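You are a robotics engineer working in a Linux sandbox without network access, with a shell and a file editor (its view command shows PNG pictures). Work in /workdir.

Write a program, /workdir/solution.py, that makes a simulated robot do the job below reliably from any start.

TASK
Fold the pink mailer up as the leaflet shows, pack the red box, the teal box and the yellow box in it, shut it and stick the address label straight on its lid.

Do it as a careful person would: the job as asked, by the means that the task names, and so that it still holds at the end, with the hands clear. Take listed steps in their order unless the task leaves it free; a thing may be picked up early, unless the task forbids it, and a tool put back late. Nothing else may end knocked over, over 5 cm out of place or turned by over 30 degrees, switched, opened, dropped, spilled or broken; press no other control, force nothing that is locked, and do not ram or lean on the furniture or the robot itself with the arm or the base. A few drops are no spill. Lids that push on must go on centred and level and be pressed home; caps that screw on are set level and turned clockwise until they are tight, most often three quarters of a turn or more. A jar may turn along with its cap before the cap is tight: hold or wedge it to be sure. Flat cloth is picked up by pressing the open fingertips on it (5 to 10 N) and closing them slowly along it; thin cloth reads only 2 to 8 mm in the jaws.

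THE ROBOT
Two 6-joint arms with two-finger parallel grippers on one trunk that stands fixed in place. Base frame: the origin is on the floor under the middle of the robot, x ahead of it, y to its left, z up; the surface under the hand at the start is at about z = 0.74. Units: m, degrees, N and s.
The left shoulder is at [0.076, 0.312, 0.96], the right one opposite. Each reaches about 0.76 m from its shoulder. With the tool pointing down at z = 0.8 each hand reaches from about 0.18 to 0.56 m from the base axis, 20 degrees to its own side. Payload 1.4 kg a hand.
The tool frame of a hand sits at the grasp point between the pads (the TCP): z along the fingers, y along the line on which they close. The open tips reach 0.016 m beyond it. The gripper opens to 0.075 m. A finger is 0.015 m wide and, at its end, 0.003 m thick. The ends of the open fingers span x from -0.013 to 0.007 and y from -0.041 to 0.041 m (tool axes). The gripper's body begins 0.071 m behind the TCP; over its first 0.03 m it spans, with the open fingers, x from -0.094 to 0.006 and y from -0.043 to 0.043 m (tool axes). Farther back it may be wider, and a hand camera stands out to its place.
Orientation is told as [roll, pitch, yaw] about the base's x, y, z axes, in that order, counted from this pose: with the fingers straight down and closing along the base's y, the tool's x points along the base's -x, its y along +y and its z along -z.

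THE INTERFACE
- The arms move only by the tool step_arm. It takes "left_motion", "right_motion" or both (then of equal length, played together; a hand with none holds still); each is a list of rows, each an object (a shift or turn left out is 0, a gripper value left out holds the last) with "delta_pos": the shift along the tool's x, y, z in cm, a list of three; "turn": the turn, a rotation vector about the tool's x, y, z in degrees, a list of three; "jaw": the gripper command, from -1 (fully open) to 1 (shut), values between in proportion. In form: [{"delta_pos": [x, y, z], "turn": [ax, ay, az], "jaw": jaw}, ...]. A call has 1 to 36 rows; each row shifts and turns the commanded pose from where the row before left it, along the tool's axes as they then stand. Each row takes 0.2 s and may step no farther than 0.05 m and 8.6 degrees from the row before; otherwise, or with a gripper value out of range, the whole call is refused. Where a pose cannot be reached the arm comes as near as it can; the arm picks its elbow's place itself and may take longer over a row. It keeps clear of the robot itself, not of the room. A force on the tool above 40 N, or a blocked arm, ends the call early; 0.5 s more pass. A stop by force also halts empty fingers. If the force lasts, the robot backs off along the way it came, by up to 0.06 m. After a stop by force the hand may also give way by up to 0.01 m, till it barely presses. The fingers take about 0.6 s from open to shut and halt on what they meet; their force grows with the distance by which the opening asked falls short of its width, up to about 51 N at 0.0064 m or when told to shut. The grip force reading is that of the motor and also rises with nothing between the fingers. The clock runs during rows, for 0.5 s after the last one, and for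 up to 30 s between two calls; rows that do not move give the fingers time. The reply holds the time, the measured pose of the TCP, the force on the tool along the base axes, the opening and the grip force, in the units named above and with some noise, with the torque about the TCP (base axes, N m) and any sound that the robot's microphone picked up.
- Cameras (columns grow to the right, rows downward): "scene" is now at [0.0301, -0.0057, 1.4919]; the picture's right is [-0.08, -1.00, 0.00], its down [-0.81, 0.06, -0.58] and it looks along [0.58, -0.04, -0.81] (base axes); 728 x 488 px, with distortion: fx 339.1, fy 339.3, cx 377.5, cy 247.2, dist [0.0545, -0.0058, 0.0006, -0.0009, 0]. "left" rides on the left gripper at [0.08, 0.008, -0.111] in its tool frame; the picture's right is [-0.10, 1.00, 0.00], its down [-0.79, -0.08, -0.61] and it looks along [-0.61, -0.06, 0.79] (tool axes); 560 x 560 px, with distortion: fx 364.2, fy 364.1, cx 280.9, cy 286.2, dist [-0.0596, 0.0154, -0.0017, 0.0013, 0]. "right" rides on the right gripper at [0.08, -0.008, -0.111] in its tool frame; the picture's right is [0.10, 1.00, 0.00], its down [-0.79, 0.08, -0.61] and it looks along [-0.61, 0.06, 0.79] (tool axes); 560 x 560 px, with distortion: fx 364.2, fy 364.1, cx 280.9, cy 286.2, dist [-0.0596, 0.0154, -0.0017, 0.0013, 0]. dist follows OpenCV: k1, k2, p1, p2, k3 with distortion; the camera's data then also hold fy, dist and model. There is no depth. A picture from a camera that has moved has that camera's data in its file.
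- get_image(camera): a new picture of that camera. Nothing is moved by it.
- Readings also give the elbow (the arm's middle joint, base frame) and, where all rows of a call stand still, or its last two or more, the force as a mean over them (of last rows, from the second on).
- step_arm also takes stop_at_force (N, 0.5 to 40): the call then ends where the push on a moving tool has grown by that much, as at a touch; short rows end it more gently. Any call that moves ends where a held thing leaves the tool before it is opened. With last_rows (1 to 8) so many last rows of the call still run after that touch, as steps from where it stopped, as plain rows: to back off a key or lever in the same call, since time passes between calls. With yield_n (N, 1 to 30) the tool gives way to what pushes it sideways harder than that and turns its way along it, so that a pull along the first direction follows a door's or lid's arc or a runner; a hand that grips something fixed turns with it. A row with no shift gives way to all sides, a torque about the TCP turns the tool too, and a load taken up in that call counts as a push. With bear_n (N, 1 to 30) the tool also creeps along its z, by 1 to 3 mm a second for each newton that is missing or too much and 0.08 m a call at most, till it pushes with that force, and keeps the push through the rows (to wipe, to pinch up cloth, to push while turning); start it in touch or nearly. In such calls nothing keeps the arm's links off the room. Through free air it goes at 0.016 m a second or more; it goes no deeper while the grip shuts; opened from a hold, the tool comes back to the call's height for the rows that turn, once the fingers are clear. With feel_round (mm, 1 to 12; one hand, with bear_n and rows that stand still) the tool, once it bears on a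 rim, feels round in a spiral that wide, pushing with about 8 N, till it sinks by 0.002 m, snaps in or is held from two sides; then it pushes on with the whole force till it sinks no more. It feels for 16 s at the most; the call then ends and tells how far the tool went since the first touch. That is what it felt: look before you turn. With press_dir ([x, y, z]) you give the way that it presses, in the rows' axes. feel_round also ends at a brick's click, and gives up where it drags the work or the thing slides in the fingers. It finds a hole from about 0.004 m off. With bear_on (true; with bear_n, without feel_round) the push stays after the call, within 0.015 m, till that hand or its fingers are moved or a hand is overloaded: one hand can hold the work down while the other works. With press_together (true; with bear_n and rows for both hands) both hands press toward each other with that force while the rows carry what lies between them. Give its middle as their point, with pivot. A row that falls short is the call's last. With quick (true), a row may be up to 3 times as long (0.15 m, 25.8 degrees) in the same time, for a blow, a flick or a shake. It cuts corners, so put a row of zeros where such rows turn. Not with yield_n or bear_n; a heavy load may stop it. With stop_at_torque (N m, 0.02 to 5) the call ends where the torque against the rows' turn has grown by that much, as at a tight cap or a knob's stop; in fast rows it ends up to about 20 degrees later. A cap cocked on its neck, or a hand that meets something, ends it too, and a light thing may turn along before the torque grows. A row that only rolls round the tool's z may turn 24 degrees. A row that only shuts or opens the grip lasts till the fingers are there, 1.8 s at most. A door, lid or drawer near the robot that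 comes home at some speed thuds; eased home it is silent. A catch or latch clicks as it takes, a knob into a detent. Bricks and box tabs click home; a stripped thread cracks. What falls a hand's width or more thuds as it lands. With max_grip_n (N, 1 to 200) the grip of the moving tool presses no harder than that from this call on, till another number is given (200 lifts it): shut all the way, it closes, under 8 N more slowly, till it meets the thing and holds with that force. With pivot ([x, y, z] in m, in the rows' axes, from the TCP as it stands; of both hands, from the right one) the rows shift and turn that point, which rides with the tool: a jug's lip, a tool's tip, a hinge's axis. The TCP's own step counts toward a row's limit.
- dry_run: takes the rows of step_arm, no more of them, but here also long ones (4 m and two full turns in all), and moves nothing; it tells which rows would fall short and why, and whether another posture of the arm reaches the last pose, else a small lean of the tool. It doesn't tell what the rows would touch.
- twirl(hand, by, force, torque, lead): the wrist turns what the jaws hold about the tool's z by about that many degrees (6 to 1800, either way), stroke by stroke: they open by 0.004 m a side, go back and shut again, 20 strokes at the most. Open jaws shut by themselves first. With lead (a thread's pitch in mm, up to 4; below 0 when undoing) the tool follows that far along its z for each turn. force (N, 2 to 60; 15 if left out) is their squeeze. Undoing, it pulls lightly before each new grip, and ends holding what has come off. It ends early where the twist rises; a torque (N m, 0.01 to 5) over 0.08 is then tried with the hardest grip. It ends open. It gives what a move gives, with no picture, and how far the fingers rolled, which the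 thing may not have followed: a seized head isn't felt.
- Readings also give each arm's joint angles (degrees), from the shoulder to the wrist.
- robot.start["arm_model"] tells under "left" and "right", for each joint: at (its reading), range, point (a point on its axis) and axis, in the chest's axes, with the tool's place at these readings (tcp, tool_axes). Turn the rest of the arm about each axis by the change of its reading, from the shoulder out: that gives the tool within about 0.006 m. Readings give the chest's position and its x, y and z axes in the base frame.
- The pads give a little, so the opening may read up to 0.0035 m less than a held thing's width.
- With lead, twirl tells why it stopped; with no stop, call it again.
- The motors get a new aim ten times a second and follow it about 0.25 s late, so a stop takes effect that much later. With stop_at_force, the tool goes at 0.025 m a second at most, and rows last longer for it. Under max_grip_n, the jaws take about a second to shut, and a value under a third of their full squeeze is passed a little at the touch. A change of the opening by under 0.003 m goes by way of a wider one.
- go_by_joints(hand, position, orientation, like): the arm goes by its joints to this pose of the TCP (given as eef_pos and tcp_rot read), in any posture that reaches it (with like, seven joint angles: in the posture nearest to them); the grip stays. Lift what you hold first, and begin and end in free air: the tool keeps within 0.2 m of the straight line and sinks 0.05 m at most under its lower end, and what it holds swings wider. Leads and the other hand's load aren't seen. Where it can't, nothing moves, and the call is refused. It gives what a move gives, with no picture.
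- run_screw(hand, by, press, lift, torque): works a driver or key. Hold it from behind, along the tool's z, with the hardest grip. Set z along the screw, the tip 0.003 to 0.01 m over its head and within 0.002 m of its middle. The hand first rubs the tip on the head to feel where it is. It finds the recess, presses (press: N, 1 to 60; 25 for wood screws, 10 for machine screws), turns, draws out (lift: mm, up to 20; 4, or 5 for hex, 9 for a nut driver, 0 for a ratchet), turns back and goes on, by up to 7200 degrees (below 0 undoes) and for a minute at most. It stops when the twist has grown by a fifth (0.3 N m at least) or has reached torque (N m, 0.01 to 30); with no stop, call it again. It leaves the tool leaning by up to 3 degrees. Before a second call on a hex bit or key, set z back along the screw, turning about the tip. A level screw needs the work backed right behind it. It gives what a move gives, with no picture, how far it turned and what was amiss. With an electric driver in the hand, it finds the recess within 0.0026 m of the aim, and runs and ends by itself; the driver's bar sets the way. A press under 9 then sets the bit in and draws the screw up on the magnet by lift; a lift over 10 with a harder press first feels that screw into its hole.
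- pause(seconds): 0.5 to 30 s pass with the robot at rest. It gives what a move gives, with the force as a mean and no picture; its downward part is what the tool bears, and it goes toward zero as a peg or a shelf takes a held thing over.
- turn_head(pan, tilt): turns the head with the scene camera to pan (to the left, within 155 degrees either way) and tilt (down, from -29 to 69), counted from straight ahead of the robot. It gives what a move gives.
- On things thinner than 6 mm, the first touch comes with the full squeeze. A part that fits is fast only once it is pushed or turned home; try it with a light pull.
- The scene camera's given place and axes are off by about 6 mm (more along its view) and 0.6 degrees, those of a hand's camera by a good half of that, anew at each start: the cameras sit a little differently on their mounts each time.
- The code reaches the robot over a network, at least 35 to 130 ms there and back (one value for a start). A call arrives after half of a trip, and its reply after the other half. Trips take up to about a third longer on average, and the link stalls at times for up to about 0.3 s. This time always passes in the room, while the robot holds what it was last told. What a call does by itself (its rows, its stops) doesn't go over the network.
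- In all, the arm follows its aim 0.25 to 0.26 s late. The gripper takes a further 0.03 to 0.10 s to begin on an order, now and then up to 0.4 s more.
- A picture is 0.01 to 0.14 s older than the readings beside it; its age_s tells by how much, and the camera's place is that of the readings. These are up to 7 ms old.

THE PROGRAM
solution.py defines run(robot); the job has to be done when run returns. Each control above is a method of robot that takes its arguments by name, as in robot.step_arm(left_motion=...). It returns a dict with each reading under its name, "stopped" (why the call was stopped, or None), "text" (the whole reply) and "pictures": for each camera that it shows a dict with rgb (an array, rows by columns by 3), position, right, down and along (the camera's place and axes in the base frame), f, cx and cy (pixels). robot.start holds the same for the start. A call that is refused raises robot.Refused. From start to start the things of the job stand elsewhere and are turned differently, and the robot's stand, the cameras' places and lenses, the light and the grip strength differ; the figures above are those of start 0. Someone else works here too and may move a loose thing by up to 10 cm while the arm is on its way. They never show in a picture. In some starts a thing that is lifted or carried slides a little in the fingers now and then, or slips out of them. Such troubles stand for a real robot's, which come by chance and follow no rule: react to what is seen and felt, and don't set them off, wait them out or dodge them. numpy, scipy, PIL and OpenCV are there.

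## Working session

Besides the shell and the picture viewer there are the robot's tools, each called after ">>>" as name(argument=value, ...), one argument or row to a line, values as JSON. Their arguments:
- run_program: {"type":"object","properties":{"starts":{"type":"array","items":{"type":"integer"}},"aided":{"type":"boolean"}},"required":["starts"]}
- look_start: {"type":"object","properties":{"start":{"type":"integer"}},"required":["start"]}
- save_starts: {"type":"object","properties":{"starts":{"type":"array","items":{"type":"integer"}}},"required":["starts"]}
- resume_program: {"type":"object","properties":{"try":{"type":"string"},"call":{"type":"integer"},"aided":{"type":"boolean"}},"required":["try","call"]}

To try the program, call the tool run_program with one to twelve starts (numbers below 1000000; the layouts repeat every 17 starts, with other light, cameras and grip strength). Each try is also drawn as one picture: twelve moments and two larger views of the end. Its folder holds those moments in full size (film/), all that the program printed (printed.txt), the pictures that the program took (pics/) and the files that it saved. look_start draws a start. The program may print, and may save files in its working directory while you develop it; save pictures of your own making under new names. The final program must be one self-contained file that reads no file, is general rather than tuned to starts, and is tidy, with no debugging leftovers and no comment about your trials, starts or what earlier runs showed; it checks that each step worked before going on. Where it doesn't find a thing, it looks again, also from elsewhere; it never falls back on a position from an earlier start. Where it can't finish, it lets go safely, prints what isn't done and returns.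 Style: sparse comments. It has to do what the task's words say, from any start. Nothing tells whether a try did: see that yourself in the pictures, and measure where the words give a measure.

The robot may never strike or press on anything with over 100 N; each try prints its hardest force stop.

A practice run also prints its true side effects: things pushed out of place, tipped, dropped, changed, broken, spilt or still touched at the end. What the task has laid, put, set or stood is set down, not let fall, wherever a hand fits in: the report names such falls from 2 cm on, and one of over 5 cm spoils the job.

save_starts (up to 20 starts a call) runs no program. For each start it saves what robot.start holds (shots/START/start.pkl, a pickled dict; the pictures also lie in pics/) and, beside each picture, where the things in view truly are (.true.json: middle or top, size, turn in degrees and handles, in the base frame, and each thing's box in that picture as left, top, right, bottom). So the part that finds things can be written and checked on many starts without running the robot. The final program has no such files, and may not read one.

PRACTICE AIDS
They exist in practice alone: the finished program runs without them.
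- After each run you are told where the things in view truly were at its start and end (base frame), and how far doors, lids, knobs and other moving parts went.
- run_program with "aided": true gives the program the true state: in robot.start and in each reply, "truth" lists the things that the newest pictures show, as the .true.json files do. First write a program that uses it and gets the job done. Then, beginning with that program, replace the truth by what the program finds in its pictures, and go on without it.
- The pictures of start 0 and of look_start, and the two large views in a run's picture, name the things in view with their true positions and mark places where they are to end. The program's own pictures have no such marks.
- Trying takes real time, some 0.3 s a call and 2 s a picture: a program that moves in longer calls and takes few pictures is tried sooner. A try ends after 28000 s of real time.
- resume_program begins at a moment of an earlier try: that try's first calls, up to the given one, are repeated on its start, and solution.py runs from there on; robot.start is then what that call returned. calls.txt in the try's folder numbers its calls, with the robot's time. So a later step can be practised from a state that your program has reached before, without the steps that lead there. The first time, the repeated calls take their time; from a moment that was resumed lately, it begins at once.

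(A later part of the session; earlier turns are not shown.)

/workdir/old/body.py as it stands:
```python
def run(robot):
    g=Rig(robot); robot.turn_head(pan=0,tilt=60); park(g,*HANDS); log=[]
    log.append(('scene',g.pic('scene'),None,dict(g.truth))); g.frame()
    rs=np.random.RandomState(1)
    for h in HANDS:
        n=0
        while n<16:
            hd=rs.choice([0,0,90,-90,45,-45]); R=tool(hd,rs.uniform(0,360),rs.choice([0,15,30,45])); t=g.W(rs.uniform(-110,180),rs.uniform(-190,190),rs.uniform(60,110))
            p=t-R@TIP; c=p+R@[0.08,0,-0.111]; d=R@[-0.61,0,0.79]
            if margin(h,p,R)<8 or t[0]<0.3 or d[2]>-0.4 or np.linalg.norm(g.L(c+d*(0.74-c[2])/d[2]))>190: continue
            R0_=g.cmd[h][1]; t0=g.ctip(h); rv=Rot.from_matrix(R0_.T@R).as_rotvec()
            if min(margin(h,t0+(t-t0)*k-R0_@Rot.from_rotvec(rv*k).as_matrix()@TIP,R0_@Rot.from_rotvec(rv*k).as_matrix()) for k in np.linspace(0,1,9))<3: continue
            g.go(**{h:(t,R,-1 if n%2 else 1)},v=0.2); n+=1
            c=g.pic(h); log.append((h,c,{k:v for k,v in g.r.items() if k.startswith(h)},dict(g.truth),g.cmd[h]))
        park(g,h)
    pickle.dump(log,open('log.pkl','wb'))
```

```bash
cd /workdir && ls && wc -l src/*.py body.py dbg.py && cat mk && cat body.py
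```

```text
body.py
body_full.py
body_main.py
bw.py
cal2.py
col.py
crop.py
dbg.py
dry.py
e1.py
e2.py
e3.py
e4.py
e5.py
ed.py
ew.py
ex.py
fake.py
fv.py
g1.py
gap.py
geo.py
guard.py
herr.py
kin.py
lib0.py
lib1.py
lib2.py
lint.py
mail.py
mk
old
pics
plan.py
runs
sheet.py
shots
show.py
sm.py
smoke.py
solution.py
src
start0
state.pkl
t.py
t2.py
t3.py
tab.py
tmp
tv.py
vis.py
w.py
ww.py
x.py
x1.py
x2.py
z1.py
z2.py
   182 src/a_kin.py
    82 src/b_model.py
   174 src/c_vis.py
   203 src/d_rig.py
    75 src/e_cal.py
   268 src/f_plan.py
   238 src/g_move.py
   185 src/h_fold.py
   179 src/i_side.py
   217 src/j_pack.py
   124 src/k_shut.py
   160 src/l_label.py
    59 src/m_run.py
     7 body.py
    67 dbg.py
  2220 total
#!/bin/sh
cd /workdir; cat src/*.py dbg.py body.py > solution.py
if [ -n "$1" ]; then python3 - "$1" <<'P'
import glob,pickle,sys
d=glob.glob(f'runs/{sys.argv[1]}*/state.pkl')[0]; raw=open(d,'rb').read(); open('solution.py','a').write(f'STATE={raw!r}\n')
calls=[l.split() for l in open(d.replace('state.pkl','calls.txt'))]
print(d.split('/')[1], {pickle.loads(v)[0]: max([int(c[0]) for c in calls if float(c[1])<t+0.05 and c[3]!='get_image'] or [0]) for t,v in pickle.loads(raw).items()})
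P
fi; python3 lint.py; date +%T
GIVE_UP, EACH = 9, 4
def run(robot):
    rig = Rig(robot); restore(rig)
    left = work(rig)
    print('LEFT', left[:1], angles(), goods() if 'pack the teal box' in rig.done else '')
```

```bash
cd /workdir && cat src/f_plan.py
```

```text
class Table:
    """What stands round the mailer: the table's near edge, and the distance to low, middling and tall things."""

    def __init__(self, near, things):
        self.near = near
        things = [*things, (0.125, GRID[..., 0] < 0.17)]
        self.maps = [(height, cv2.distanceTransform((~mask).astype(np.uint8), cv2.DIST_L2, 5) * CELL) for height, mask in things]

    def clearance(self, P, skip=0):
        i, j = (np.clip((P[..., k] - GRID[0, 0, k]) / CELL + 0.5, 0, GRID.shape[k] - 1).astype(int) for k in (0, 1))
        z = P[..., 2] - TABLE
        return np.min([np.maximum(away[i, j], z - height) for height, away in self.maps[skip:]], 0)


def morph(mask, how, size):
    return cv2.morphologyEx(mask.astype(np.uint8), how, np.ones((size, size), np.uint8)) > 0


def survey(view, state):
    """Coloured things are low, dark ones middling (the label juts out from one), and printed ones at the back tall."""
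    uv = view.project(GRID)
    mailer = morph(view.fill(outlines(state)), cv2.MORPH_DILATE, 13).astype(np.uint8)
    seen = view.open_at(uv) & (view.sample(mailer, uv) == 0)
    colour = cv2.GaussianBlur(view.sample(view.log, uv), (0, 0), 0.7) - table_colour(view)
    r, g, b = np.moveaxis(colour, -1, 0)
    x = GRID[..., 0]
    strip = (x[:, 0] > 0.15) & (x[:, 0] < 0.33), abs(GRID[0, :, 1] + 0.1) < 0.3
    step = np.where(seen[2:] & seen[:-2], g[2:] - g[:-2], 0)[strip[0][1:-1]][:, strip[1]]
    edges = np.flatnonzero((step > 0.15).mean(1) > 0.2)
    near = x[strip[0], 0][edges.max()] if len(edges) else 0.19
    seen &= x > near + 0.012
    low = morph(seen & ((np.ptp(colour, axis=-1) > 0.24) | (r + b - 2 * g > 0.13) & (g < -0.5)), cv2.MORPH_OPEN, 3)
    low = morph(low, cv2.MORPH_CLOSE, 7)
    dark = morph(seen & (g < -0.62) & ~low, cv2.MORPH_OPEN, 5)
    lines = view.sample(cv2.morphologyEx(view.log[..., 1], cv2.MORPH_BLACKHAT, np.ones((5, 5), np.uint8)), uv) > 0.07
    lines = morph(lines & seen & (x > 0.6) & ~morph(low | dark, cv2.MORPH_DILATE, 9), cv2.MORPH_CLOSE, 15)
    return Table(near, [(0.04, low), (0.08, dark | np.roll(dark, -6, 0)), (0.3, morph(lines, cv2.MORPH_OPEN, 3))])


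LATTICE = np.arange(0.26, 0.55, 0.015), np.arange(-0.36, 0.17, 0.02), np.arange(-180, 180, 10)
PLACES = corners(*LATTICE)
BENCH = (abs(PLACES - [0.38, -0.1, 0]) < [0.095, 0.225, 125]).all(1)


def place_of(state):
    return np.array([state['x'], state['y'], state['a']])


def spread(P, places):
    """Points of the mailer's frame at each of the places (x, y, a)."""
    Q = Rot.from_euler('z', places[:, 2:], degrees=True).as_matrix()
    return P @ Q.transpose(0, 2, 1) + (places * [1, 1, 0])[:, None], Q


def apart(a, b):
    """How far places lie from each other, a degree counting for 2 mm."""
    return np.hypot(norm((a - b)[..., :2]), wrap((a - b)[..., 2]) / 500)


def standing(rig, places):
    """The mm to spare round the mailer at these places, and a measure of how crowded it is there."""
    gaps = rig.table.clearance(spread(rim({**rig.mailer, **HOME})[0][::3], places)[0]) * 1000
    ledge = (spread(corners((-0.056, 0.056), (-0.09, 0.09), (0,)), places)[0][..., 0].min(1) - rig.table.near + 0.01) * 1000
    return np.minimum(gaps.min(1), ledge), (np.maximum(1 - gaps / 32, 0) ** 3).sum(1) * 4 + np.maximum(5 - ledge, 0) / 3


def leeway(rig, arm, tips, axes, skip=0):
    """The margin of poses of a hand to the arm's limits, the robot's trunk and the things on the table; 10 is ample."""
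    margin = arm.room(tips, axes)
    ok = margin > 0
    C, tips = balls(arm.side, tips[ok], axes[ok]), tips[ok]
    ledge = np.where(tips[:, 2] < TABLE + 0.003, tips[:, 0] - rig.table.near - 0.02, 1)
    free = np.min([(rig.table.clearance(C, skip) - RADII).min(-1), off_trunk(C) - 0.008, ledge], 0)
    margin[ok] = np.minimum(margin[ok], 700 * free)
    return margin


@lru_cache(8)
def lid_points(*angles):
    return cKDTree(surface({**dict(zip(NAMES[1:], angles)), **HOME}, ['lid', 'flap', 'Lwing', 'Rwing']))


class Way:
    """A path for one hand. Along its first `alone` points the other hand is not near; `berth` is extra room to that hand.
    If `shy`, the wrist and forearm must keep off the lid as it now stands."""

    def __init__(self, frame, points, alone=0, berth=0, shy=True):
        self.frame, self.points, self.arm, self.alone, self.berth = frame, points, frame.arm, alone, berth
        self.shy = shy and not frame.thing and frame.rig.mailer['back'] > 50
        self.tips, self.axes = [], []
        for p, R, *_ in frame.path(points, HOME):
            self.tips.append(p)
            self.axes.append(self.axes[-1] if R is None else R)
        self.tips, self.axes = np.array(self.tips), np.array(self.axes)
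        self.wrists = (self.tips - self.axes @ (WRIST + TIP))[alone:]

    def poses(self, places, which=slice(None)):
        tips, Q = spread(self.tips[which], places)
        return tips, Q[:, None] @ self.axes[which]

    def margin(self, places, skip=0):
        margin = self.arm.room(*self.poses(places)).min(1)
        ok = margin > 0
        if ok.any():
            margin[ok] = leeway(self.frame.rig, self.arm, *self.poses(places[ok]), skip).min(1)
        ok = margin > 0
        if self.shy and ok.any():
            margin[ok] = np.minimum(margin[ok], 700 * self.off_lid(places[ok]))
        return margin

    def off_lid(self, places):
        limb = balls(self.arm.side, *self.poses(places))[..., :len(LIMB), :] - (places * [1, 1, 0])[:, None, None]
        lid = lid_points(*map(self.frame.rig.mailer.get, NAMES[1:]))
        return (lid.query(limb @ spread(self.tips, places)[1][:, None], distance_upper_bound=0.08)[0] - LIMB[:, 2]).min((1, 2))


FACES = [ConvexHull(P).equations for P in hand_parts(0)]


def keeps_off(way, k, state, names):
    """Whether the hand at a point of its way keeps off these panels."""
    P = (surface({**state, **HOME}, names) - way.tips[k]) @ way.axes[k] + TIP
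    return min((P @ faces[:, :3].T + faces[:, 3]).max(1).min() for faces in FACES) > 0.005


def spares(way):
    state = {**way.frame.rig.mailer, 'front': 90}
    return keeps_off(way, 1, state, [name for name in NAMES[2:] if 'front' not in name or state[name] > 20])


def grasps(m, hands, places, after=lambda point: []):
    """For each hand, the way to the first of the places (v, z) on the front wall where it fits."""
    slant = np.cos(np.radians(np.clip(m.rig.mailer['front'] - 20 * m.rig.tries, 40, 90)))
    options = [[Way(m, [(-58 - 34 * slant, v, 100, hand, 0.048 + 0.025 * slant), (-58, v, z, hand), *after((-58, v, z, hand))]) for v, z in places] for hand in hands]
    return [way for ways in options for way in islice(filter(spares, ways), 1)]


def margins(job, places):
    """job: ways for the working hand, then (if any) for the holding hand. Gives the margin of each pair at each place."""
    work = np.array([way.margin(places) for way in job[0]]).T[:, :, None]
    if len(job) == 1:
        return work
    score = np.minimum(work, np.array([way.margin(places) for way in job[1]]).T[:, None])
    left = unit(90 - places[:, 2])
    for (i, a), (j, b) in product(enumerate(job[0]), enumerate(job[1])):
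        spans = a.wrists[:, None] - b.wrists
        crossed = (left @ spans.reshape(-1, 3).T * a.arm.side).min(1) + 0.05
        score[:, i, j] = np.minimum(score[:, i, j], crossed * 500) if a.arm is not b.arm else -99
        ok = score[:, i, j] > 0
        if ok.any():
            nearest = np.unravel_index(np.argsort(norm(spans), None)[:8:2], spans.shape[:2])
            A, B = (balls(way.arm.side, *way.poses(places[ok], k + way.alone)) for way, k in zip((a, b), nearest))
            score[ok, i, j] = np.minimum(score[ok, i, j], (between(A, B, -3).min(1) - 0.015 - b.berth) * 800)
    return score


def slides(rig, toll):
    """For each of the places, how hard it is to slide the mailer there, and the place before it on the way."""
    index = np.arange(len(PLACES)).reshape([len(axis) for axis in LATTICE])
    a, b = np.hstack([[index.ravel(), np.roll(index, step, (0, 1, 2)).ravel()] for step in product((-1, 0, 1), repeat=3) if any(step)])
    length = apart(PLACES[a], PLACES[b])
    graph = coo_matrix((length * (toll[a] + toll[b]) / 2 + 1000 * (length > 0.05), (a, b)))
    return dijkstra(graph, indices=apart(PLACES, place_of(rig.mailer)).argmin(), return_predecessors=True)


def best_path(rig, jobs, spots):
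    """Places from here to one that suits the first job and, as far as may be, those after it, and that is easy to get to."""
    spare, crowding = standing(rig, PLACES)
    P = spread(spots, PLACES)[0]
    far = np.array([(norm((P - shoulder(side))[..., :2]) + (P[..., 0] < 0.27)).min(1) for side in SIDES])
    awkward = far.max(0) > 0.52 if len(spots) > 1 else (far.min(0) > 0.47) | (abs(PLACES[:, 2]) > 130)
    cost, before = slides(rig, 1 + crowding + 6 * awkward)
    k = np.flatnonzero(BENCH & (spare > -2))
    if not len(k):
        raise Trouble('there is no room to work on the mailer')
    merit = lambda places: np.minimum(margins(jobs[0], places).max((1, 2)), standing(rig, places)[0] / 2 + 3)
    margin = merit(PLACES[k])
    ok = margin >= min(margin.max() - 2, 4)
    k, score = k[ok], np.interp(margin[ok], [0, 7, 14], [0, 16, 22])
    for job in jobs[1:]:
        score = score + 0.5 * np.clip(margins(job, PLACES[k]).max((1, 2)), 0, 10)
    nodes = [k[np.argmax(score + 0.1 * np.minimum(spare[k], 25) - 22 * cost[k] + rig.whim(len(k)))]]
    while before[nodes[-1]] >= 0:
        nodes.append(before[nodes[-1]])
    path = np.array([place_of(rig.mailer), *PLACES[nodes[-2::-1] or nodes]])
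    nearby = path[-1] + corners((0, -0.007, 0.007), (0, -0.009, 0.009), (0, -4, 4))
    path[-1] = nearby[np.argmax(np.minimum(merit(nearby), 10))]
    path[:, 2] = np.unwrap(path[:, 2], period=360)
    for _ in range(2):
        path[1:-1] = (path[:-2] + 2 * path[1:-1] + path[2:]) / 4
    s = np.r_[0, np.cumsum(apart(path[1:], path[:-1]) + 1e-6)]
    return np.array([np.interp(np.linspace(0, s[-1], 25), s, column) for column in path.T]).T


def route(rig, arm, goal, R, width):
    """The shortest of some paths for the tip that keeps the hand clear of the mailer, the things and the other hand."""
    other = rig.other(arm)
    arm.point = other.point = TIP
    start, R0 = arm.aim()
    card, tilting = cKDTree(surface(rig.mailer)), Rot.align_vectors([R @ Z], [R0 @ Z])[0]
    twist = turn_of((tilting.as_matrix() @ R0).T @ R)[2]
    rolls = solve(arm.side, np.array([start, goal]), np.array([R0, R]))[0][:, 5]
    twist -= 360 * round((twist + arm.side * (rolls[1] - rolls[0])) / 360)
    radii = RADII + np.r_[np.zeros(len(RADII) - 3), width / 2, width / 2, max(width / 2, arm.load + 0.005)]
    others = balls(other.side, *other.aim())
    middle = np.array([rig.mailer['x'], rig.mailer['y'], TABLE])
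    up = lambda p, z: np.array([*p[:2], max(p[2], TABLE + z)])
    vias = [([], 0)] + [([up(start, z), up(goal, z)], lean) for z, lean in ((0.09, 0), (0.15, 0), (0.2, 0), (0.2, 25), (0.27, 0), (0.25, 30), (0.28, 50))]
    for via in (middle + r * unit(a) + z * Z for a in range(0, 360, 30) for r, z in ((0.14, 0.12), (0.23, 0.15))):
        vias += [([via], 0), ([up(start, 0.11), via, up(goal, 0.11)], 0)]
    across = unit(bearing((start + goal) / 2 - shoulder(arm.side)) - 90)

    def poses(t, s, points, lean):
        tilt = np.interp(t, s, np.r_[0, [lean] * (len(s) - 2), 0])
        part = t[:, None] / s[-1]
        turns = [Rot.from_rotvec(v, degrees=True).as_matrix() for v in (tilt[:, None] * across, part * tilting.as_rotvec(degrees=True), part * twist * Z)]
        return np.array([np.interp(t, s, p) for p in points.T]).T, turns[0] @ turns[1] @ R0 @ turns[2]
    best = (np.inf,)
    for via, lean in vias:
        points = np.array([start, *via, goal])
        s = np.r_[0, np.cumsum(norm(np.diff(points, axis=0)) + 1e-4)]
        if s[-1] > best[0]:
            continue
        t = np.linspace(0, s[-1], 30)
        tips, axes = poses(t, s, points, lean)
        C = balls(arm.side, tips, axes)
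        free = (np.min([card.query(C)[0], rig.table.clearance(C), C[..., 2] - TABLE], 0) - radii).min(1)
        free = np.min([free, between(C, others) - 0.025, off_trunk(C)], 0)
        need = np.minimum(0.025, np.minimum(free[0] + 0.25 * t, free[-1] + 0.25 * t[::-1]))
        cost = s[-1] + 40 * (need - free).max() + 0.05 * max(0, 3 - arm.room(tips, axes)[1:-1].min()) + lean / 300
        if cost < best[0]:
            best = (cost, s, points, lean); lack = (need - free).max(); k = (need - free).argmax(); F = np.array([card.query(C[k])[0], rig.table.clearance(C[k]), C[k, :, 2] - TABLE]) - radii; dbg = (k, len(via), np.array(np.unravel_index(F.argmin(), F.shape)), F.min() * 1000, free[k] * 1000, free[0] * 1000, free[-1] * 1000)
    s = best[1]
    if lack > 0.01: note('!! route', arm.name, *dbg, lack * 1000)
    return list(zip(*poses(np.union1d(s, np.linspace(0, s[-1], 2 + int(abs(twist) / 70)))[1:], *best[1:])))


def travel(rig, goals):
    """goals: arm -> (place of the tip, axes, opening), the last two None if they stay."""
    paths = {}
    for arm, (p, R, opening, *_) in goals.items():
        opening = arm.opening if opening is None else opening
        first, *rest = route(rig, arm, p, arm.aim()[1] if R is None else R, max(opening, arm.width))
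        paths[arm] = [(*first, opening, 0 * Z), *rest]
    rig.move(paths, speed=0.2, spin=38, free=True)


def park(rig, *arms):
    homes = {rig.left: (np.array([0.23, 0.33, 0.96]), tool(0), None), rig.right: (np.array([0.2, -0.47, 0.96]), tool(-25), None)}
    goals = {arm: homes[arm] for arm in arms if norm(arm.aim()[0] - homes[arm][0]) > 0.02}
    if goals:
        travel(rig, goals)


def withdraw(rig):
    """Lets go of the card and draws both hands back from where they are."""
    for arm in rig.arms:
        p, R = arm.pose()
        loose = (p, R, None if arm.load else min(arm.width + 0.012, OPEN), 0 * Z)
        clear = np.maximum(p - 0.04 * R @ Z + 0.04 * Z, [min(p[0], 0.33), -1, 0])
        if p[2] < TABLE + 0.2:
            with suppress(Stop):
                rig.move({arm: [loose, loose, loose, (clear,)]}, speed=0.06, free=True, max_grip_n=200)
    for arm in rig.arms * 2:
        with suppress(Stop):
            park(rig, arm)
```

```bash
cd /workdir && cat src/g_move.py src/h_fold.py
```

```text
FREE = (0, 0, 0)


def estimate(view, state, loose, shapes):
    """The best fit to a scene picture of any of the shapes, near the mailer's last place or else farther off."""
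    votes, fits = pinkness(view), []
    for wide in (False, True):
        for k, shape in enumerate(shapes or [{}]):
            free = {**dict.fromkeys(loose, 3), **dict.fromkeys(shape, 7)}
            guess = {**state, **shape}
            if wide:
                guess = locate(view, guess, guess['a'] + np.arange(-60, 61, 5), 0.2)
            for _ in range(2):
                fit = Fit(view, unfold(view, guess, free), {**FLAT, **free}, (0.0005, 0.05), (10, 6, 4, 4))
                guess = {**guess, **{k: fit.state[k] for k in FLAT}}
                fits.append((votes[view.fill(outlines(fit.state)) > 0].sum() * fit.share ** 0.25 * (0.99 if k else 1), fit))
        best = max(fits, key=lambda f: f[0])[1]
        if best.share > 0.88:
            break
    return best


def look(rig, shapes=(), share=0.7):
    """Updates the mailer's place and the creases that the shapes name. Gives the picture if it agreed."""
    view = rig.view()
    fit = estimate(view, rig.mailer, rig.loose, shapes)
    note('   look', rig.nview, 's', np.array([(fit.state[k] - rig.mailer[k]) * (1000 if k in 'xy' else 1) for k in 'xya']), *[f'{short(k)}{fit.state.get(k, 0):.0f}' for k in sorted(fit.keys[3:])], fit.count, fit.share, '|', mtruth(), angles() if shapes else '')
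    if fit.count < 60 or fit.share < share - 0.15 * (fit.count > 180):
        return None
    named = set(FLAT).union(*shapes, [name for name in rig.loose if 'ear' in name])
    rig.mailer = {**rig.mailer, **{name: fit.state[name] for name in named}}
    return view


def peek(m, shapes=({},)):
    """The best fit of any of the shapes to a picture from a frame's hand, if it agrees."""
    rig, view = m.rig, m.rig.view(m.arm)
    fits = [Fit(view, {**rig.mailer, **shape}, {**FLAT, **dict.fromkeys(rig.loose, 3), **dict.fromkeys(shape, 7)}, (0.004, 0.4)) for shape in shapes]
    fit = max(fits, key=lambda fit: fit.share * fit.count ** 0.5)
    note('   peek', rig.nview, m.arm.name[0], np.array([(fit.state[k] - rig.mailer[k]) * (1000 if k in 'xy' else 1) for k in 'xya']), 'e', fit.e * [1000, 1000, 1000, 1, 1, 1], *[f'{short(k)}{fit.state[k]:.0f}' for k in shapes[0]], fit.count, fit.share, '|', mtruth())
    return fit if fit.count >= 25 and fit.share >= 0.66 and apart(place_of(fit.state), place_of(rig.mailer)) < 0.024 else None


def sight(m, shapes=({},)):
    """Sets a frame to what its hand's camera sees, so that the arm's errors drop out."""
    fit = peek(m, shapes)
    if fit:
        m.thing = dict(zip('xyza', np.insert(place_of(fit.state), 2, 0) - fit.e[[0, 1, 2, 5]]))
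    return fit


def verify(rig):
    """Tells whether the head's camera sees the mailer, which must be where it was."""
    before = place_of(rig.mailer)
    seen = look(rig, share=0.6)
    if apart(place_of(rig.mailer), before) > 0.02:
        raise Trouble('the mailer has moved')
    return seen


def check(m):
    """A last look before a hand goes in."""
    if not sight(m):
        if not verify(m.rig) and m.rig.tries < 2:
            raise Trouble('the mailer cannot be seen')
        m.thing = m.rig.mailer


def overlook(rig):
    park(rig, *rig.arms)
    shapes = list(rig.shapes)
    for share in (0.7, 0.65, 0.55):
        view = look(rig, shapes, share)
        if view:
            rig.table, rig.shapes = survey(view, rig.mailer), ()
            return view
        shapes = [{**{name: rig.mailer[name] for name in rig.loose}, **shape} for shape in [*rig.shapes, {}]]
    raise Hopeless('the mailer is out of sight or out of shape')


def reaching(arm, tip):
    """A hand that leans towards its shoulder as far as it must to get there."""
    out = tip - shoulder(arm.side)
    lean = -unit(bearing(out)) * np.interp(norm(out[:2]), [0.3, 0.42, 0.5, 0.58, 0.65], [0, 8, 18, 33, 48])
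    return tool(np.clip(bearing(out), -25, 25), *lean[:2])


LID = 62.5
ON_BLANK = np.vstack([corners((-25, 25), (-175, -122, -60, 0, 60, 122, 175), (0,)), corners((87, 145, 195), (-50, 0, 50), (0,))]) / 1000
ON_FRONT = np.array([-0.058 * X])
ON_LID = corners((-36, 0, 38), (-69, 69), (LID,)) / 1000


def drag(rig, path, spots):
    """Slides the mailer under two fingertips, as far along the path as one hold reaches; else under one, without turning it."""
    if any(arm.load for arm in rig.arms):
        raise Trouble('no hand is free to slide the mailer')
    P = spread(spots + TABLE * Z, path)[0]
    R = [np.array([[reaching(arm, p) for p in row] for row in P]) for arm in rig.arms]
    far = [norm((P - shoulder(arm.side))[..., :2]) for arm in rig.arms]
    ok = [(leeway(rig, arm, P, axes) > 6) & (r < 0.56) for arm, axes, r in zip(rig.arms, R, far)]
    A, B = (balls(arm.side, P, axes) for arm, axes in zip(rig.arms, R))
    span = norm(spots[:, None] - spots)
    clear = (between(A[:, :, None], B[:, None]) > 0.04) & (A[:, :, None, 4, 1] - B[:, None, :, 4, 1] > 0.1)
    good = np.cumprod(ok[0][:, :, None] & ok[1][:, None] & clear & (span > 0.135), axis=0)
    strain = (good * (np.maximum(far[0] - 0.44, 0)[:, :, None] + np.maximum(far[1] - 0.44, 0)[:, None])).max(0)
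    pair = np.unravel_index(np.argmax(good.sum(0) * span - 5 * strain), span.shape)
    n = good[:, pair[0], pair[1]].sum()
    note('drag', spots[pair[0]] * 1000, spots[pair[1]] * 1000, n)
    tracks = {arm: (P[:n, i], axes[:n, i]) for arm, axes, i in zip(rig.arms, R, pair)}
    if n < 2:
        path = path * [1, 1, 0] + path[0] * Z
        p, n = spread(spots.mean(0)[None] + TABLE * Z, path)[0][:, 0], len(path)
        arm = rig.left if p[:, 1].mean() > 0 else rig.right
        tracks = {arm: (p, np.array([reaching(arm, point) for point in p]))}
    travel(rig, {arm: (p[0] + 0.08 * Z, axes[0], SHUT) for arm, (p, axes) in tracks.items()})
    verify(rig)
    rig.move({arm: [(p[0] + 0.012 * Z,)] for arm, (p, axes) in tracks.items()}, free=True)
    rig.move({arm: [(p[0],), (None, None, None, -6 * Z)] for arm, (p, axes) in tracks.items()}, speed=0.05)
    every = int(np.clip(0.015 / max(norm(np.diff(p, axis=0)).max() for p, axes in tracks.values()), 1, n - 1))
    paths = {}
    for arm, (p, axes) in tracks.items():
        way = np.gradient(p, axis=0)
        push = 3 * way / (norm(way)[:, None] + 1e-6) - 6 * Z
        paths[arm] = [(None, None, None, push[0])] + [(p[k], axes[k], None, push[k]) for k in (*range(every, n - 1, every), n - 1)]
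    rig.move(paths, speed=0.2, tag='dragged')
    rig.move({arm: [(None, None, None, -2 * Z), (arm.pose()[0] + 0.07 * Z, None, None, 0 * Z)] for arm in tracks})
    rig.mailer = {**rig.mailer, **dict(zip('xya', path[n * 2 // 3]))}


def work_free(rig):
    """If the gift board lies on the blank, one hand holds it while the other draws the blank out."""
    view = overlook(rig)
    card = morph(view.fill(outlines(rig.mailer)), cv2.MORPH_ERODE, 3)
    dark = view.log[..., 1] < np.median(view.log[card, 1]) - 0.25
    board = morph(tinted(view, 'board') & dark, cv2.MORPH_OPEN, 5) & (view.hidden == 0)
    card = morph(card, cv2.MORPH_DILATE, 15 if rig.tries else 1)
    P = GRID[GRID[:, 0, 0] > rig.table.near + 0.03] + BOARD * Z
    stuck, bare = (P[view.sample(np.uint8(mask), view.project(P)) > 0] for mask in (board & card, morph(board, cv2.MORPH_ERODE, 7)))
    note('   overlap', len(stuck))
    if len(stuck) < (8 if rig.tries else 20) or rig.tries > 3:
        return True
    stuck = stuck.mean(0) - BOARD * Z
    bare = bare[norm(bare - stuck) < 0.28]
    spots = spread(ON_BLANK + TABLE * Z, place_of(rig.mailer)[None])[0][0]
    pulls = (spots - stuck) * 0.06 / norm(spots - stuck)[:, None]
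    axes = np.array([reaching(rig.right, p) for p in spots])
    merit = np.minimum(np.minimum(leeway(rig, rig.right, spots + 1.8 * pulls, axes), leeway(rig, rig.right, spots, axes)), 10)
    k = np.argmax(merit + np.minimum(standing(rig, place_of(rig.mailer) + pulls)[0], 20) / 2 - 40 * abs(norm(spots - stuck) - 0.22))
    pin = bare[np.argmin(np.maximum(norm((bare - shoulder(1))[:, :2]), 0.4) - 0.5 * np.minimum(norm(bare - spots[k]), 0.25) + abs(norm(bare - stuck) - 0.21))]
    note('   free', stuck * 1000, pin * 1000, spots[k] * 1000, merit[k])
    tips = {rig.left: (pin, reaching(rig.left, pin)), rig.right: (spots[k], axes[k])}
    travel(rig, {arm: (p + 0.08 * Z, R, SHUT) for arm, (p, R) in tips.items()})
    rig.move({arm: [(p + 0.012 * Z,)] for arm, (p, R) in tips.items()}, free=True)
    rig.move({arm: [(p,), (None, None, None, (arm.side - 7) * Z)] for arm, (p, R) in tips.items()}, speed=0.03)
    rig.move({rig.right: [(spots[k] + pulls[k], None, None, 75 * pulls[k] - 8 * Z)]}, speed=0.06, wait=2, tag='drawn')
    rig.move({arm: [(None, None, None, -2 * Z), (arm.pose()[0] + 0.07 * Z, None, None, 0 * Z)] for arm in rig.arms})
    rig.mailer = {**rig.mailer, **dict(zip('xya', place_of(rig.mailer) + 0.75 * pulls[k]))}


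def clamp(m, point):
    """Shuts the fingers on card."""
    m.go((*point[:3], None, SHUT), wait=3, tag='clamp')
    if not 0.0006 < m.arm.width < 0.006:
        raise Trouble('the fingers missed the card')


def take(hold):
    m, (above, low) = hold.frame, hold.points[:2]
    m.reach(above)
    check(m)
    m.go((*above[:2], 60), (*above[:2], low[2]), speed=0.08, free=True)
    clamp(m, low)


def let_go(hold):
    above, low = hold.points[:2]
    z = hold.frame.tip()[2]
    hold.frame.go((*low[:2], z, low[3], above[4], FREE), (*low[:2], z), (*above[:2], z + 6), above)


PLACES_ON_FRONT = [(-55, 32), (-45, 32), (-45, 40), (-35, 32), (-35, 40), (-22, 32), (-22, 41)]


def carry(rig, path):
    """Grips the standing front wall and leads the mailer along the path, as far as one grip reaches."""
    hands = [(heading, 0, lean) for heading in (90, -90) for lean in (-25, -10, 0, 15, 30)]
    ways = [way for arm in rig.arms if not arm.load for flip in (1, -1) for way in grasps(Frame(rig, arm, flip=flip), hands, PLACES_ON_FRONT[1:])]
    spare = np.minimum.accumulate(np.array([way.margin(path) for way in ways]), axis=1)
    counts = (spare > 4).sum(1)
    k = np.argmax([n + min(row[n - 1], 15) / 20 - abs(way.points[0][3][2]) / 200 for n, row, way in zip(counts, spare, ways)] + rig.whim(len(ways)) / 10)
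    hold, n = ways[k], counts[k]
    note('carry', hold.arm.name, hold.frame.flip, hold.points[1], n)
    if n < 3:
        raise Trouble('no hand can take the mailer by its front wall')
    take(hold)
    x, y, z, hand = hold.points[1]
    m, path = hold.frame, path[:n]
    off = place_of(m.thing) - path[0]
    off[2] = wrap(off[2])
    things = [{**m.thing, **dict(zip('xya', place))} for place in path + np.linspace(off, 0, n)]
    poses = [m.path([(x, y, max(z + 2, m.tip()[2] - 3), hand)], thing)[0][:2] for thing in things]
    every = max(1, int(1 / max(norm(poses[1][0] - poses[0][0]) / 0.025, abs(path[1, 2] - path[0, 2]) / 6, 0.1)))
    marks, arm = [0, *range(every, n - 1, every), n - 1], hold.arm
    for leg in [marks[:1], *(marks[k:k + 4] for k in range(1, len(marks), 4)), marks[-1:], marks[-1:]]:
        lag = (arm.aim()[0] - arm.pose()[0]) * [1, 1, 0]
        rig.move({arm: [(poses[k][0] + lag, poses[k][1]) for k in leg]}, tag='led')
    rig.mailer = {**rig.mailer, **dict(zip('xya', path[-1]))}
    m.thing = {**things[-1], 'x': things[-1]['x'] + lag[0], 'y': things[-1]['y'] + lag[1]}
    let_go(hold)


def covered(rig):
    return rig.mailer['back'] + rig.mailer['lid'] > 118


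def arrange(rig, *jobs, least=7):
    """Brings the mailer to where the first job can be done, and gives the best ways of doing it."""
    path = None
    for attempt in range(7):
        here = place_of(rig.mailer)
        score = margins(jobs[0], here[None])[0]
        there = path is not None and apart(path[-1], here) < 0.013
        if score.max() > max(least + min(rig.tries, 2) - attempt, min(least, 3)) or there and score.max() > 4:
            best = np.unravel_index(np.argmax(np.minimum(score, 15) + score / 100 + rig.whim(*score.shape)), score.shape)
            note('   ways', *best, score[best])
            return [ways[k] for ways, k in zip(jobs[0], best)]
        spots = ON_LID if covered(rig) else ON_FRONT if rig.mailer['front'] > 35 else ON_BLANK
        path = best_path(rig, jobs, spots)
        note('goal', path[-1] * [1000, 1000, 1], score.max(), margins(jobs[0], path[-1:]).max(), standing(rig, path)[0].min())
        if spots is ON_FRONT:
            carry(rig, path)
        else:
            drag(rig, path, spots)
        overlook(rig)
    raise Trouble('the mailer could not be brought within reach')


def arc(radius, deg):
    return np.array([radius * np.cos(np.radians(deg)), 0, radius * np.sin(np.radians(deg))])


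def ways(rig, creases, points, arms=None, alone=0):
    return [Way(Frame(rig, arm, *crease, flip), points, alone, shy=False) for crease in creases for arm in arms or rig.arms for flip in (1, -1)]


def holds(rig, spots, hands, berth=0):
    options = [Way(Frame(rig, arm), [(x - 22, y, 95, hand, SHUT), (x, y, 0)], 1, berth) for arm in rig.arms for x, y in spots for hand in hands]
    return [way for way in options if keeps_off(way, 1, rig.mailer, NAMES[1:5])] or options


def bearing_on(x, y, z, force):
    """Points that let a fingertip land before it begins to press."""
    return [(x, y, z, None, None, (0, 0, -f)) for f in (0, 1.5, 3, force)]


def press(hold, force):
    above, (x, y, _) = hold.points
    hold.frame.reach(above)
    check(hold.frame)
    hold.frame.go((x, y, 60), (x, y, 12), free=True)
    hold.frame.go(*bearing_on(x, y, 0, force), speed=0.05, tag='press')


def swing(m, hand, radius, until, most, force=0.5):
    """Turns a panel about its crease with a fingertip that keeps to its arc and pushes as hard as it must. Gives the angle reached."""
    deg = bearing(m.tip()[::2])
    for _ in range(14):
        if deg > until or force > most or norm(m.tip()[::2]) > 64 > 120 - deg:
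            break
        goal = min(deg + 20, until + 6)
        force += (goal - deg) / 50
        push = arc(force, goal + 90) - arc(goal < 60, goal)
        m.go((*arc(np.interp(goal, [5, 30, 60], [57, 52, radius]), goal), hand, None, tuple(push)), speed=0.08, tag='swing')
        deg = bearing(m.tip()[::2])
        force += np.clip((goal - deg) / 8, -1, 2)
    return deg


EDGES = {'front': (61.5, [(-56, v, 180) for v in (-45, 45)]), 'flap': (56.2, [(227.3, v, 0) for v in (-35, 35)])}


def pinch_job(rig, name):
    length, creases = EDGES[name]
    return [ways(rig, creases, [(length - 35, 0, 0, (90, 0, 0)), (length + 3, 0, 0), (length - 42, 0, 20, (90, -40, 0))])]


def pinch(m, length, lean):
    """One fingertip bears on the card by the crease, the other grips the free edge and is rolled up with it.
    Gives the opening, less the panel's length, before and after the roll."""
    arm, x = m.arm, length - 32.5
    m.go((x, 0, 20, (90, lean, 0)), (x, 0, 9), speed=0.05, free=True)
    m.go(*bearing_on(x, 0, -1, 27 - m.rig.tries), speed=0.04)
    for force in (16, 20, 25):
        m.go((x, 0, -1, None, length / 1000 - 0.014), wait=3, max_grip_n=force, tag='squeeze')
        slack = arm.width * 1000 - length
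        if slack < 8:
            break
    inner = TIP + Y * m.flip * arm.width / 2
    m.go((m.tip()[0] - arm.width * 500, 0, 0, (90, -42, 0), None, (0, 0, -25)), spin=25, max_grip_n=12, point=inner, tag='rolled')
    return slack, arm.width * 1000 - length


def raise_edge(rig, name, later):
    arrange(rig, later, pinch_job(rig, name))
    m, length = arrange(rig, pinch_job(rig, name), later)[0].frame, EDGES[name][0]
    arm, lean, shapes = m.arm, 0.7, [{name: 18}, {name: 0}]
    above = (length - 32, 0, 45, (90, 0, 0), OPEN)
    m.reach(above)
    check(m)
    rig.expect(*shapes, {name: 40})
    for _ in range(6):
        slack = grip = -20
        with suppress(Stop):
            slack, grip = pinch(m, length, lean)
        x, _, z = m.local(arm.aim()[0] + arm.aim()[1] @ (TIP - arm.point))
        m.go((x, 0, z, None, arm.width, FREE), (x + 10, 0, z + 12, None, OPEN))
        m.go((x + 12, 0, 55), above, max_grip_n=200, free=True)
        fit = sight(m, shapes)
        note('   pinch', lean, slack, grip, angles())
        if not fit or grip > -7 or fit.state[name] > 11:
            break
        lean = np.clip(lean + (-1.2 if slack < -2 else 0.7), -2, 3.5)
    m.go((length - 20, 0, 80))
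    overlook(rig)
    rig.mailer[name] = max(rig.mailer[name], fit.state[name] - 2 if fit else 0)
    return rig.mailer[name] > 9


def front_job(rig):
    sweep = [(76, 0, 5), (56, 0, 5), *[arc(49, a) for a in (45, 80, 115, 150)], (-62, 0, 25)]
    work = [Way(Frame(rig, arm, -56, 58 * end, 180, flip), [(76, 0, 70, (90, lean, -aside * end * flip), SHUT), *sweep], 1)
            for lean, aside in ((28, 0), (26, 13)) for end in (1, -1) for arm in rig.arms for flip in (1, -1)]
    if rig.mailer['back'] < 20:
        spots, leans = [(32, v) for v in (-55, 55)], ((25, 0), (15, 20), (15, -20), (0, 30), (0, -30))
    else:
        spots, leans = [(20, v) for v in (-70, 70)], ((-4, 0), (-4, 14), (-4, -14), (-4, 28), (-4, -28))
    return [work, holds(rig, spots, [(h, *lean) for h in (90, -90) for lean in leans], 0.015)]


def front_wall(rig, until):
    """Swings the front wall up to an angle, from which it springs back about half way."""
    if rig.mailer['front'] < 9 and not raise_edge(rig, 'front', front_job(rig)):
        return
    work, hold = arrange(rig, front_job(rig), *([ears_job(rig, 1)] if rig.mailer['back'] > 20 else []))
    m, (above, start, under, *_), rest = work.frame, work.points, (until - 7) * 0.55
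    m.reach(above)
    press(hold, 16)
    check(m)
    m.go(start, speed=0.08, free=True)
    rig.expect({'front': rest, 'Lfront ear': -3, 'Rfront ear': -3}, {'front': rig.mailer['front']})
    m.go(under if rig.mailer['front'] < 35 else arc(54, 25), speed=0.08)
    deg = swing(m, None, 49 if until < 100 else 46, until, 12)
    m.go((*arc(49, deg - 15), None, None, FREE), *[arc(52, a) for a in range(int(deg) - 40, 60, -30)], (50, 0, 90), tag='back')
    x, y, _ = hold.points[1]
    hold.frame.go((x, y, 0, None, None, FREE), (x - 10, y, 100), free=True)
    overlook(rig)
    if rig.mailer['front'] > rest - 14 and deg > until - 8:
        rig.mailer['front'] = np.clip(rig.mailer['front'], rest - 3, rest + 3)
        return True


SCOOP = [(224, 0, 10, (90, 25, 0), 0.036), (193, 0, 11), (185, 0, 50), (166, 0, 97, (90, 25, 0, 22))]
LIFT = [(deg, (90, lean, 0, 22)) for deg, lean in ((30, 25), (48, 22), (66, 15), (85, 5), (104, -4))]
BEHIND = [(190, 0, 175, (90, 25, 0, 22), SHUT), (212, 0, 125), (205, 0, 60, (90, 30, 0)), (180, 0, 14, (90, 33, 0)), (135, 0, 12), (60, 0, 32), arc(48, 68)]
OVER = [(*arc(48, 85), (90, 30, 0)), (*arc(48, 118), (90, 22, 0)), arc(48, 135)]


def back_job(rig):
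    return [ways(rig, [(56, v, 0) for v in (-55, -25, 25, 55)], [arc(48, 166).tolist() + [OVER[1][3]], *SCOOP, *[(*arc(208, deg), hand) for deg, hand in LIFT], *BEHIND, *OVER], alone=1),
            holds(rig, [(-12, v) for v in (-55, 55)], [(h, x, y) for h in (70, 90, 110, -70, -90, -110) for x, y in ((-26, 0), (-24, 20), (-24, -20))])]


def pull_up(m):
    """Scoops up the flap, and pulls the lid and the back wall upright by it."""
    m.go(SCOOP[0], speed=0.08, free=True)
    m.go(*SCOOP[1:], speed=0.08, tag='scoop')
    clamp(m, (176, 0, 91))
    for deg, hand in LIFT:
        m.go((*arc(norm(m.tip()[::2]), deg), hand, None, tuple(arc(2, deg))), speed=0.1)
    radius = norm(m.tip()[::2])
    m.go((*arc(radius, 85), (90, 8, 0, 22), None, FREE), (*arc(radius, 68), (90, 20, 0, 22)))
    m.go((*arc(radius, 68), None, 0.03), arc(radius + 50, 62), tag='off')
    if not look(m.rig, [{'back': 38, 'lid': 2, 'flap': 4}, {'back': 2, 'lid': 0, 'flap': 15}, {'back': 5, 'lid': 50, 'flap': 0}]) or m.rig.mailer['back'] < 20:
        raise Trouble('the back wall did not stay up')


def back_wall(rig):
    """Lifts the back wall, then pushes it over from behind."""
    flat = rig.mailer['back'] < 20
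    if flat and rig.mailer['flap'] < 9 and not raise_edge(rig, 'flap', back_job(rig)):
        return
    work, hold = arrange(rig, back_job(rig))
    m = work.frame
    m.reach((SCOOP[0][0], 0, 60, *SCOOP[0][3:]) if flat else (240, 0, 170, *BEHIND[0][3:]))
    press(hold, 13)
    check(m)
    ears = {side + 'back ear': -5 for side in 'LR'}
    rig.expect({'back': 84, 'lid': -8, 'flap': 2, **ears}, {'back': 45, 'lid': 0, 'flap': 3}, {'back': 0, 'lid': 0, 'flap': 15})
    if flat:
        pull_up(m)
    wider = max(0, arc(227, rig.mailer['back'])[0] - 174)
    m.go(*[(x + wider, *rest) for x, *rest in BEHIND[:4]], free=True, tag='behind')
    m.go(*BEHIND[4:], speed=0.08, tag='up')
    swing(m, OVER[0][3], 49, 95, 9, 2.2)
    deg = swing(m, OVER[1][3], 49, 130, 14, 3.5)
    x, y, _ = hold.points[1]
    if deg > 122:
        m.go((*arc(48, deg + 5), None, None, (-4, 0, -6)), tag='bear')
        hold.frame.go((x, y, 3, None, None, FREE), (x - 36, y, 75), (x - 140, y, 110), tag='gone')
        for force in (8, 13, 17, 20, 22, 24, 26, 28, 30):
            m.go((*arc(50, 160 if force == 8 else 166), None, None, (-2, 0, -force)), speed=0.08, tag='over')
            note('      z', m.tip()[2])
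            if m.tip()[2] < 11 - force / 4:
                break
        m.go((*arc(48, 160), None, None, (0, 0, -2)), (*arc(48, 140), None, None, FREE))
    m.go((*arc(50, 115), None, None, FREE), (*arc(52, 85), (90, 30, 0)), arc(60, 50), (90, 0, 50), (120, 0, 140), tag='back')
    if deg <= 122:
        raise Trouble('the back wall could not be pushed over')
    overlook(rig)
    return rig.mailer['back'] > 83 - 3 * rig.tries
```

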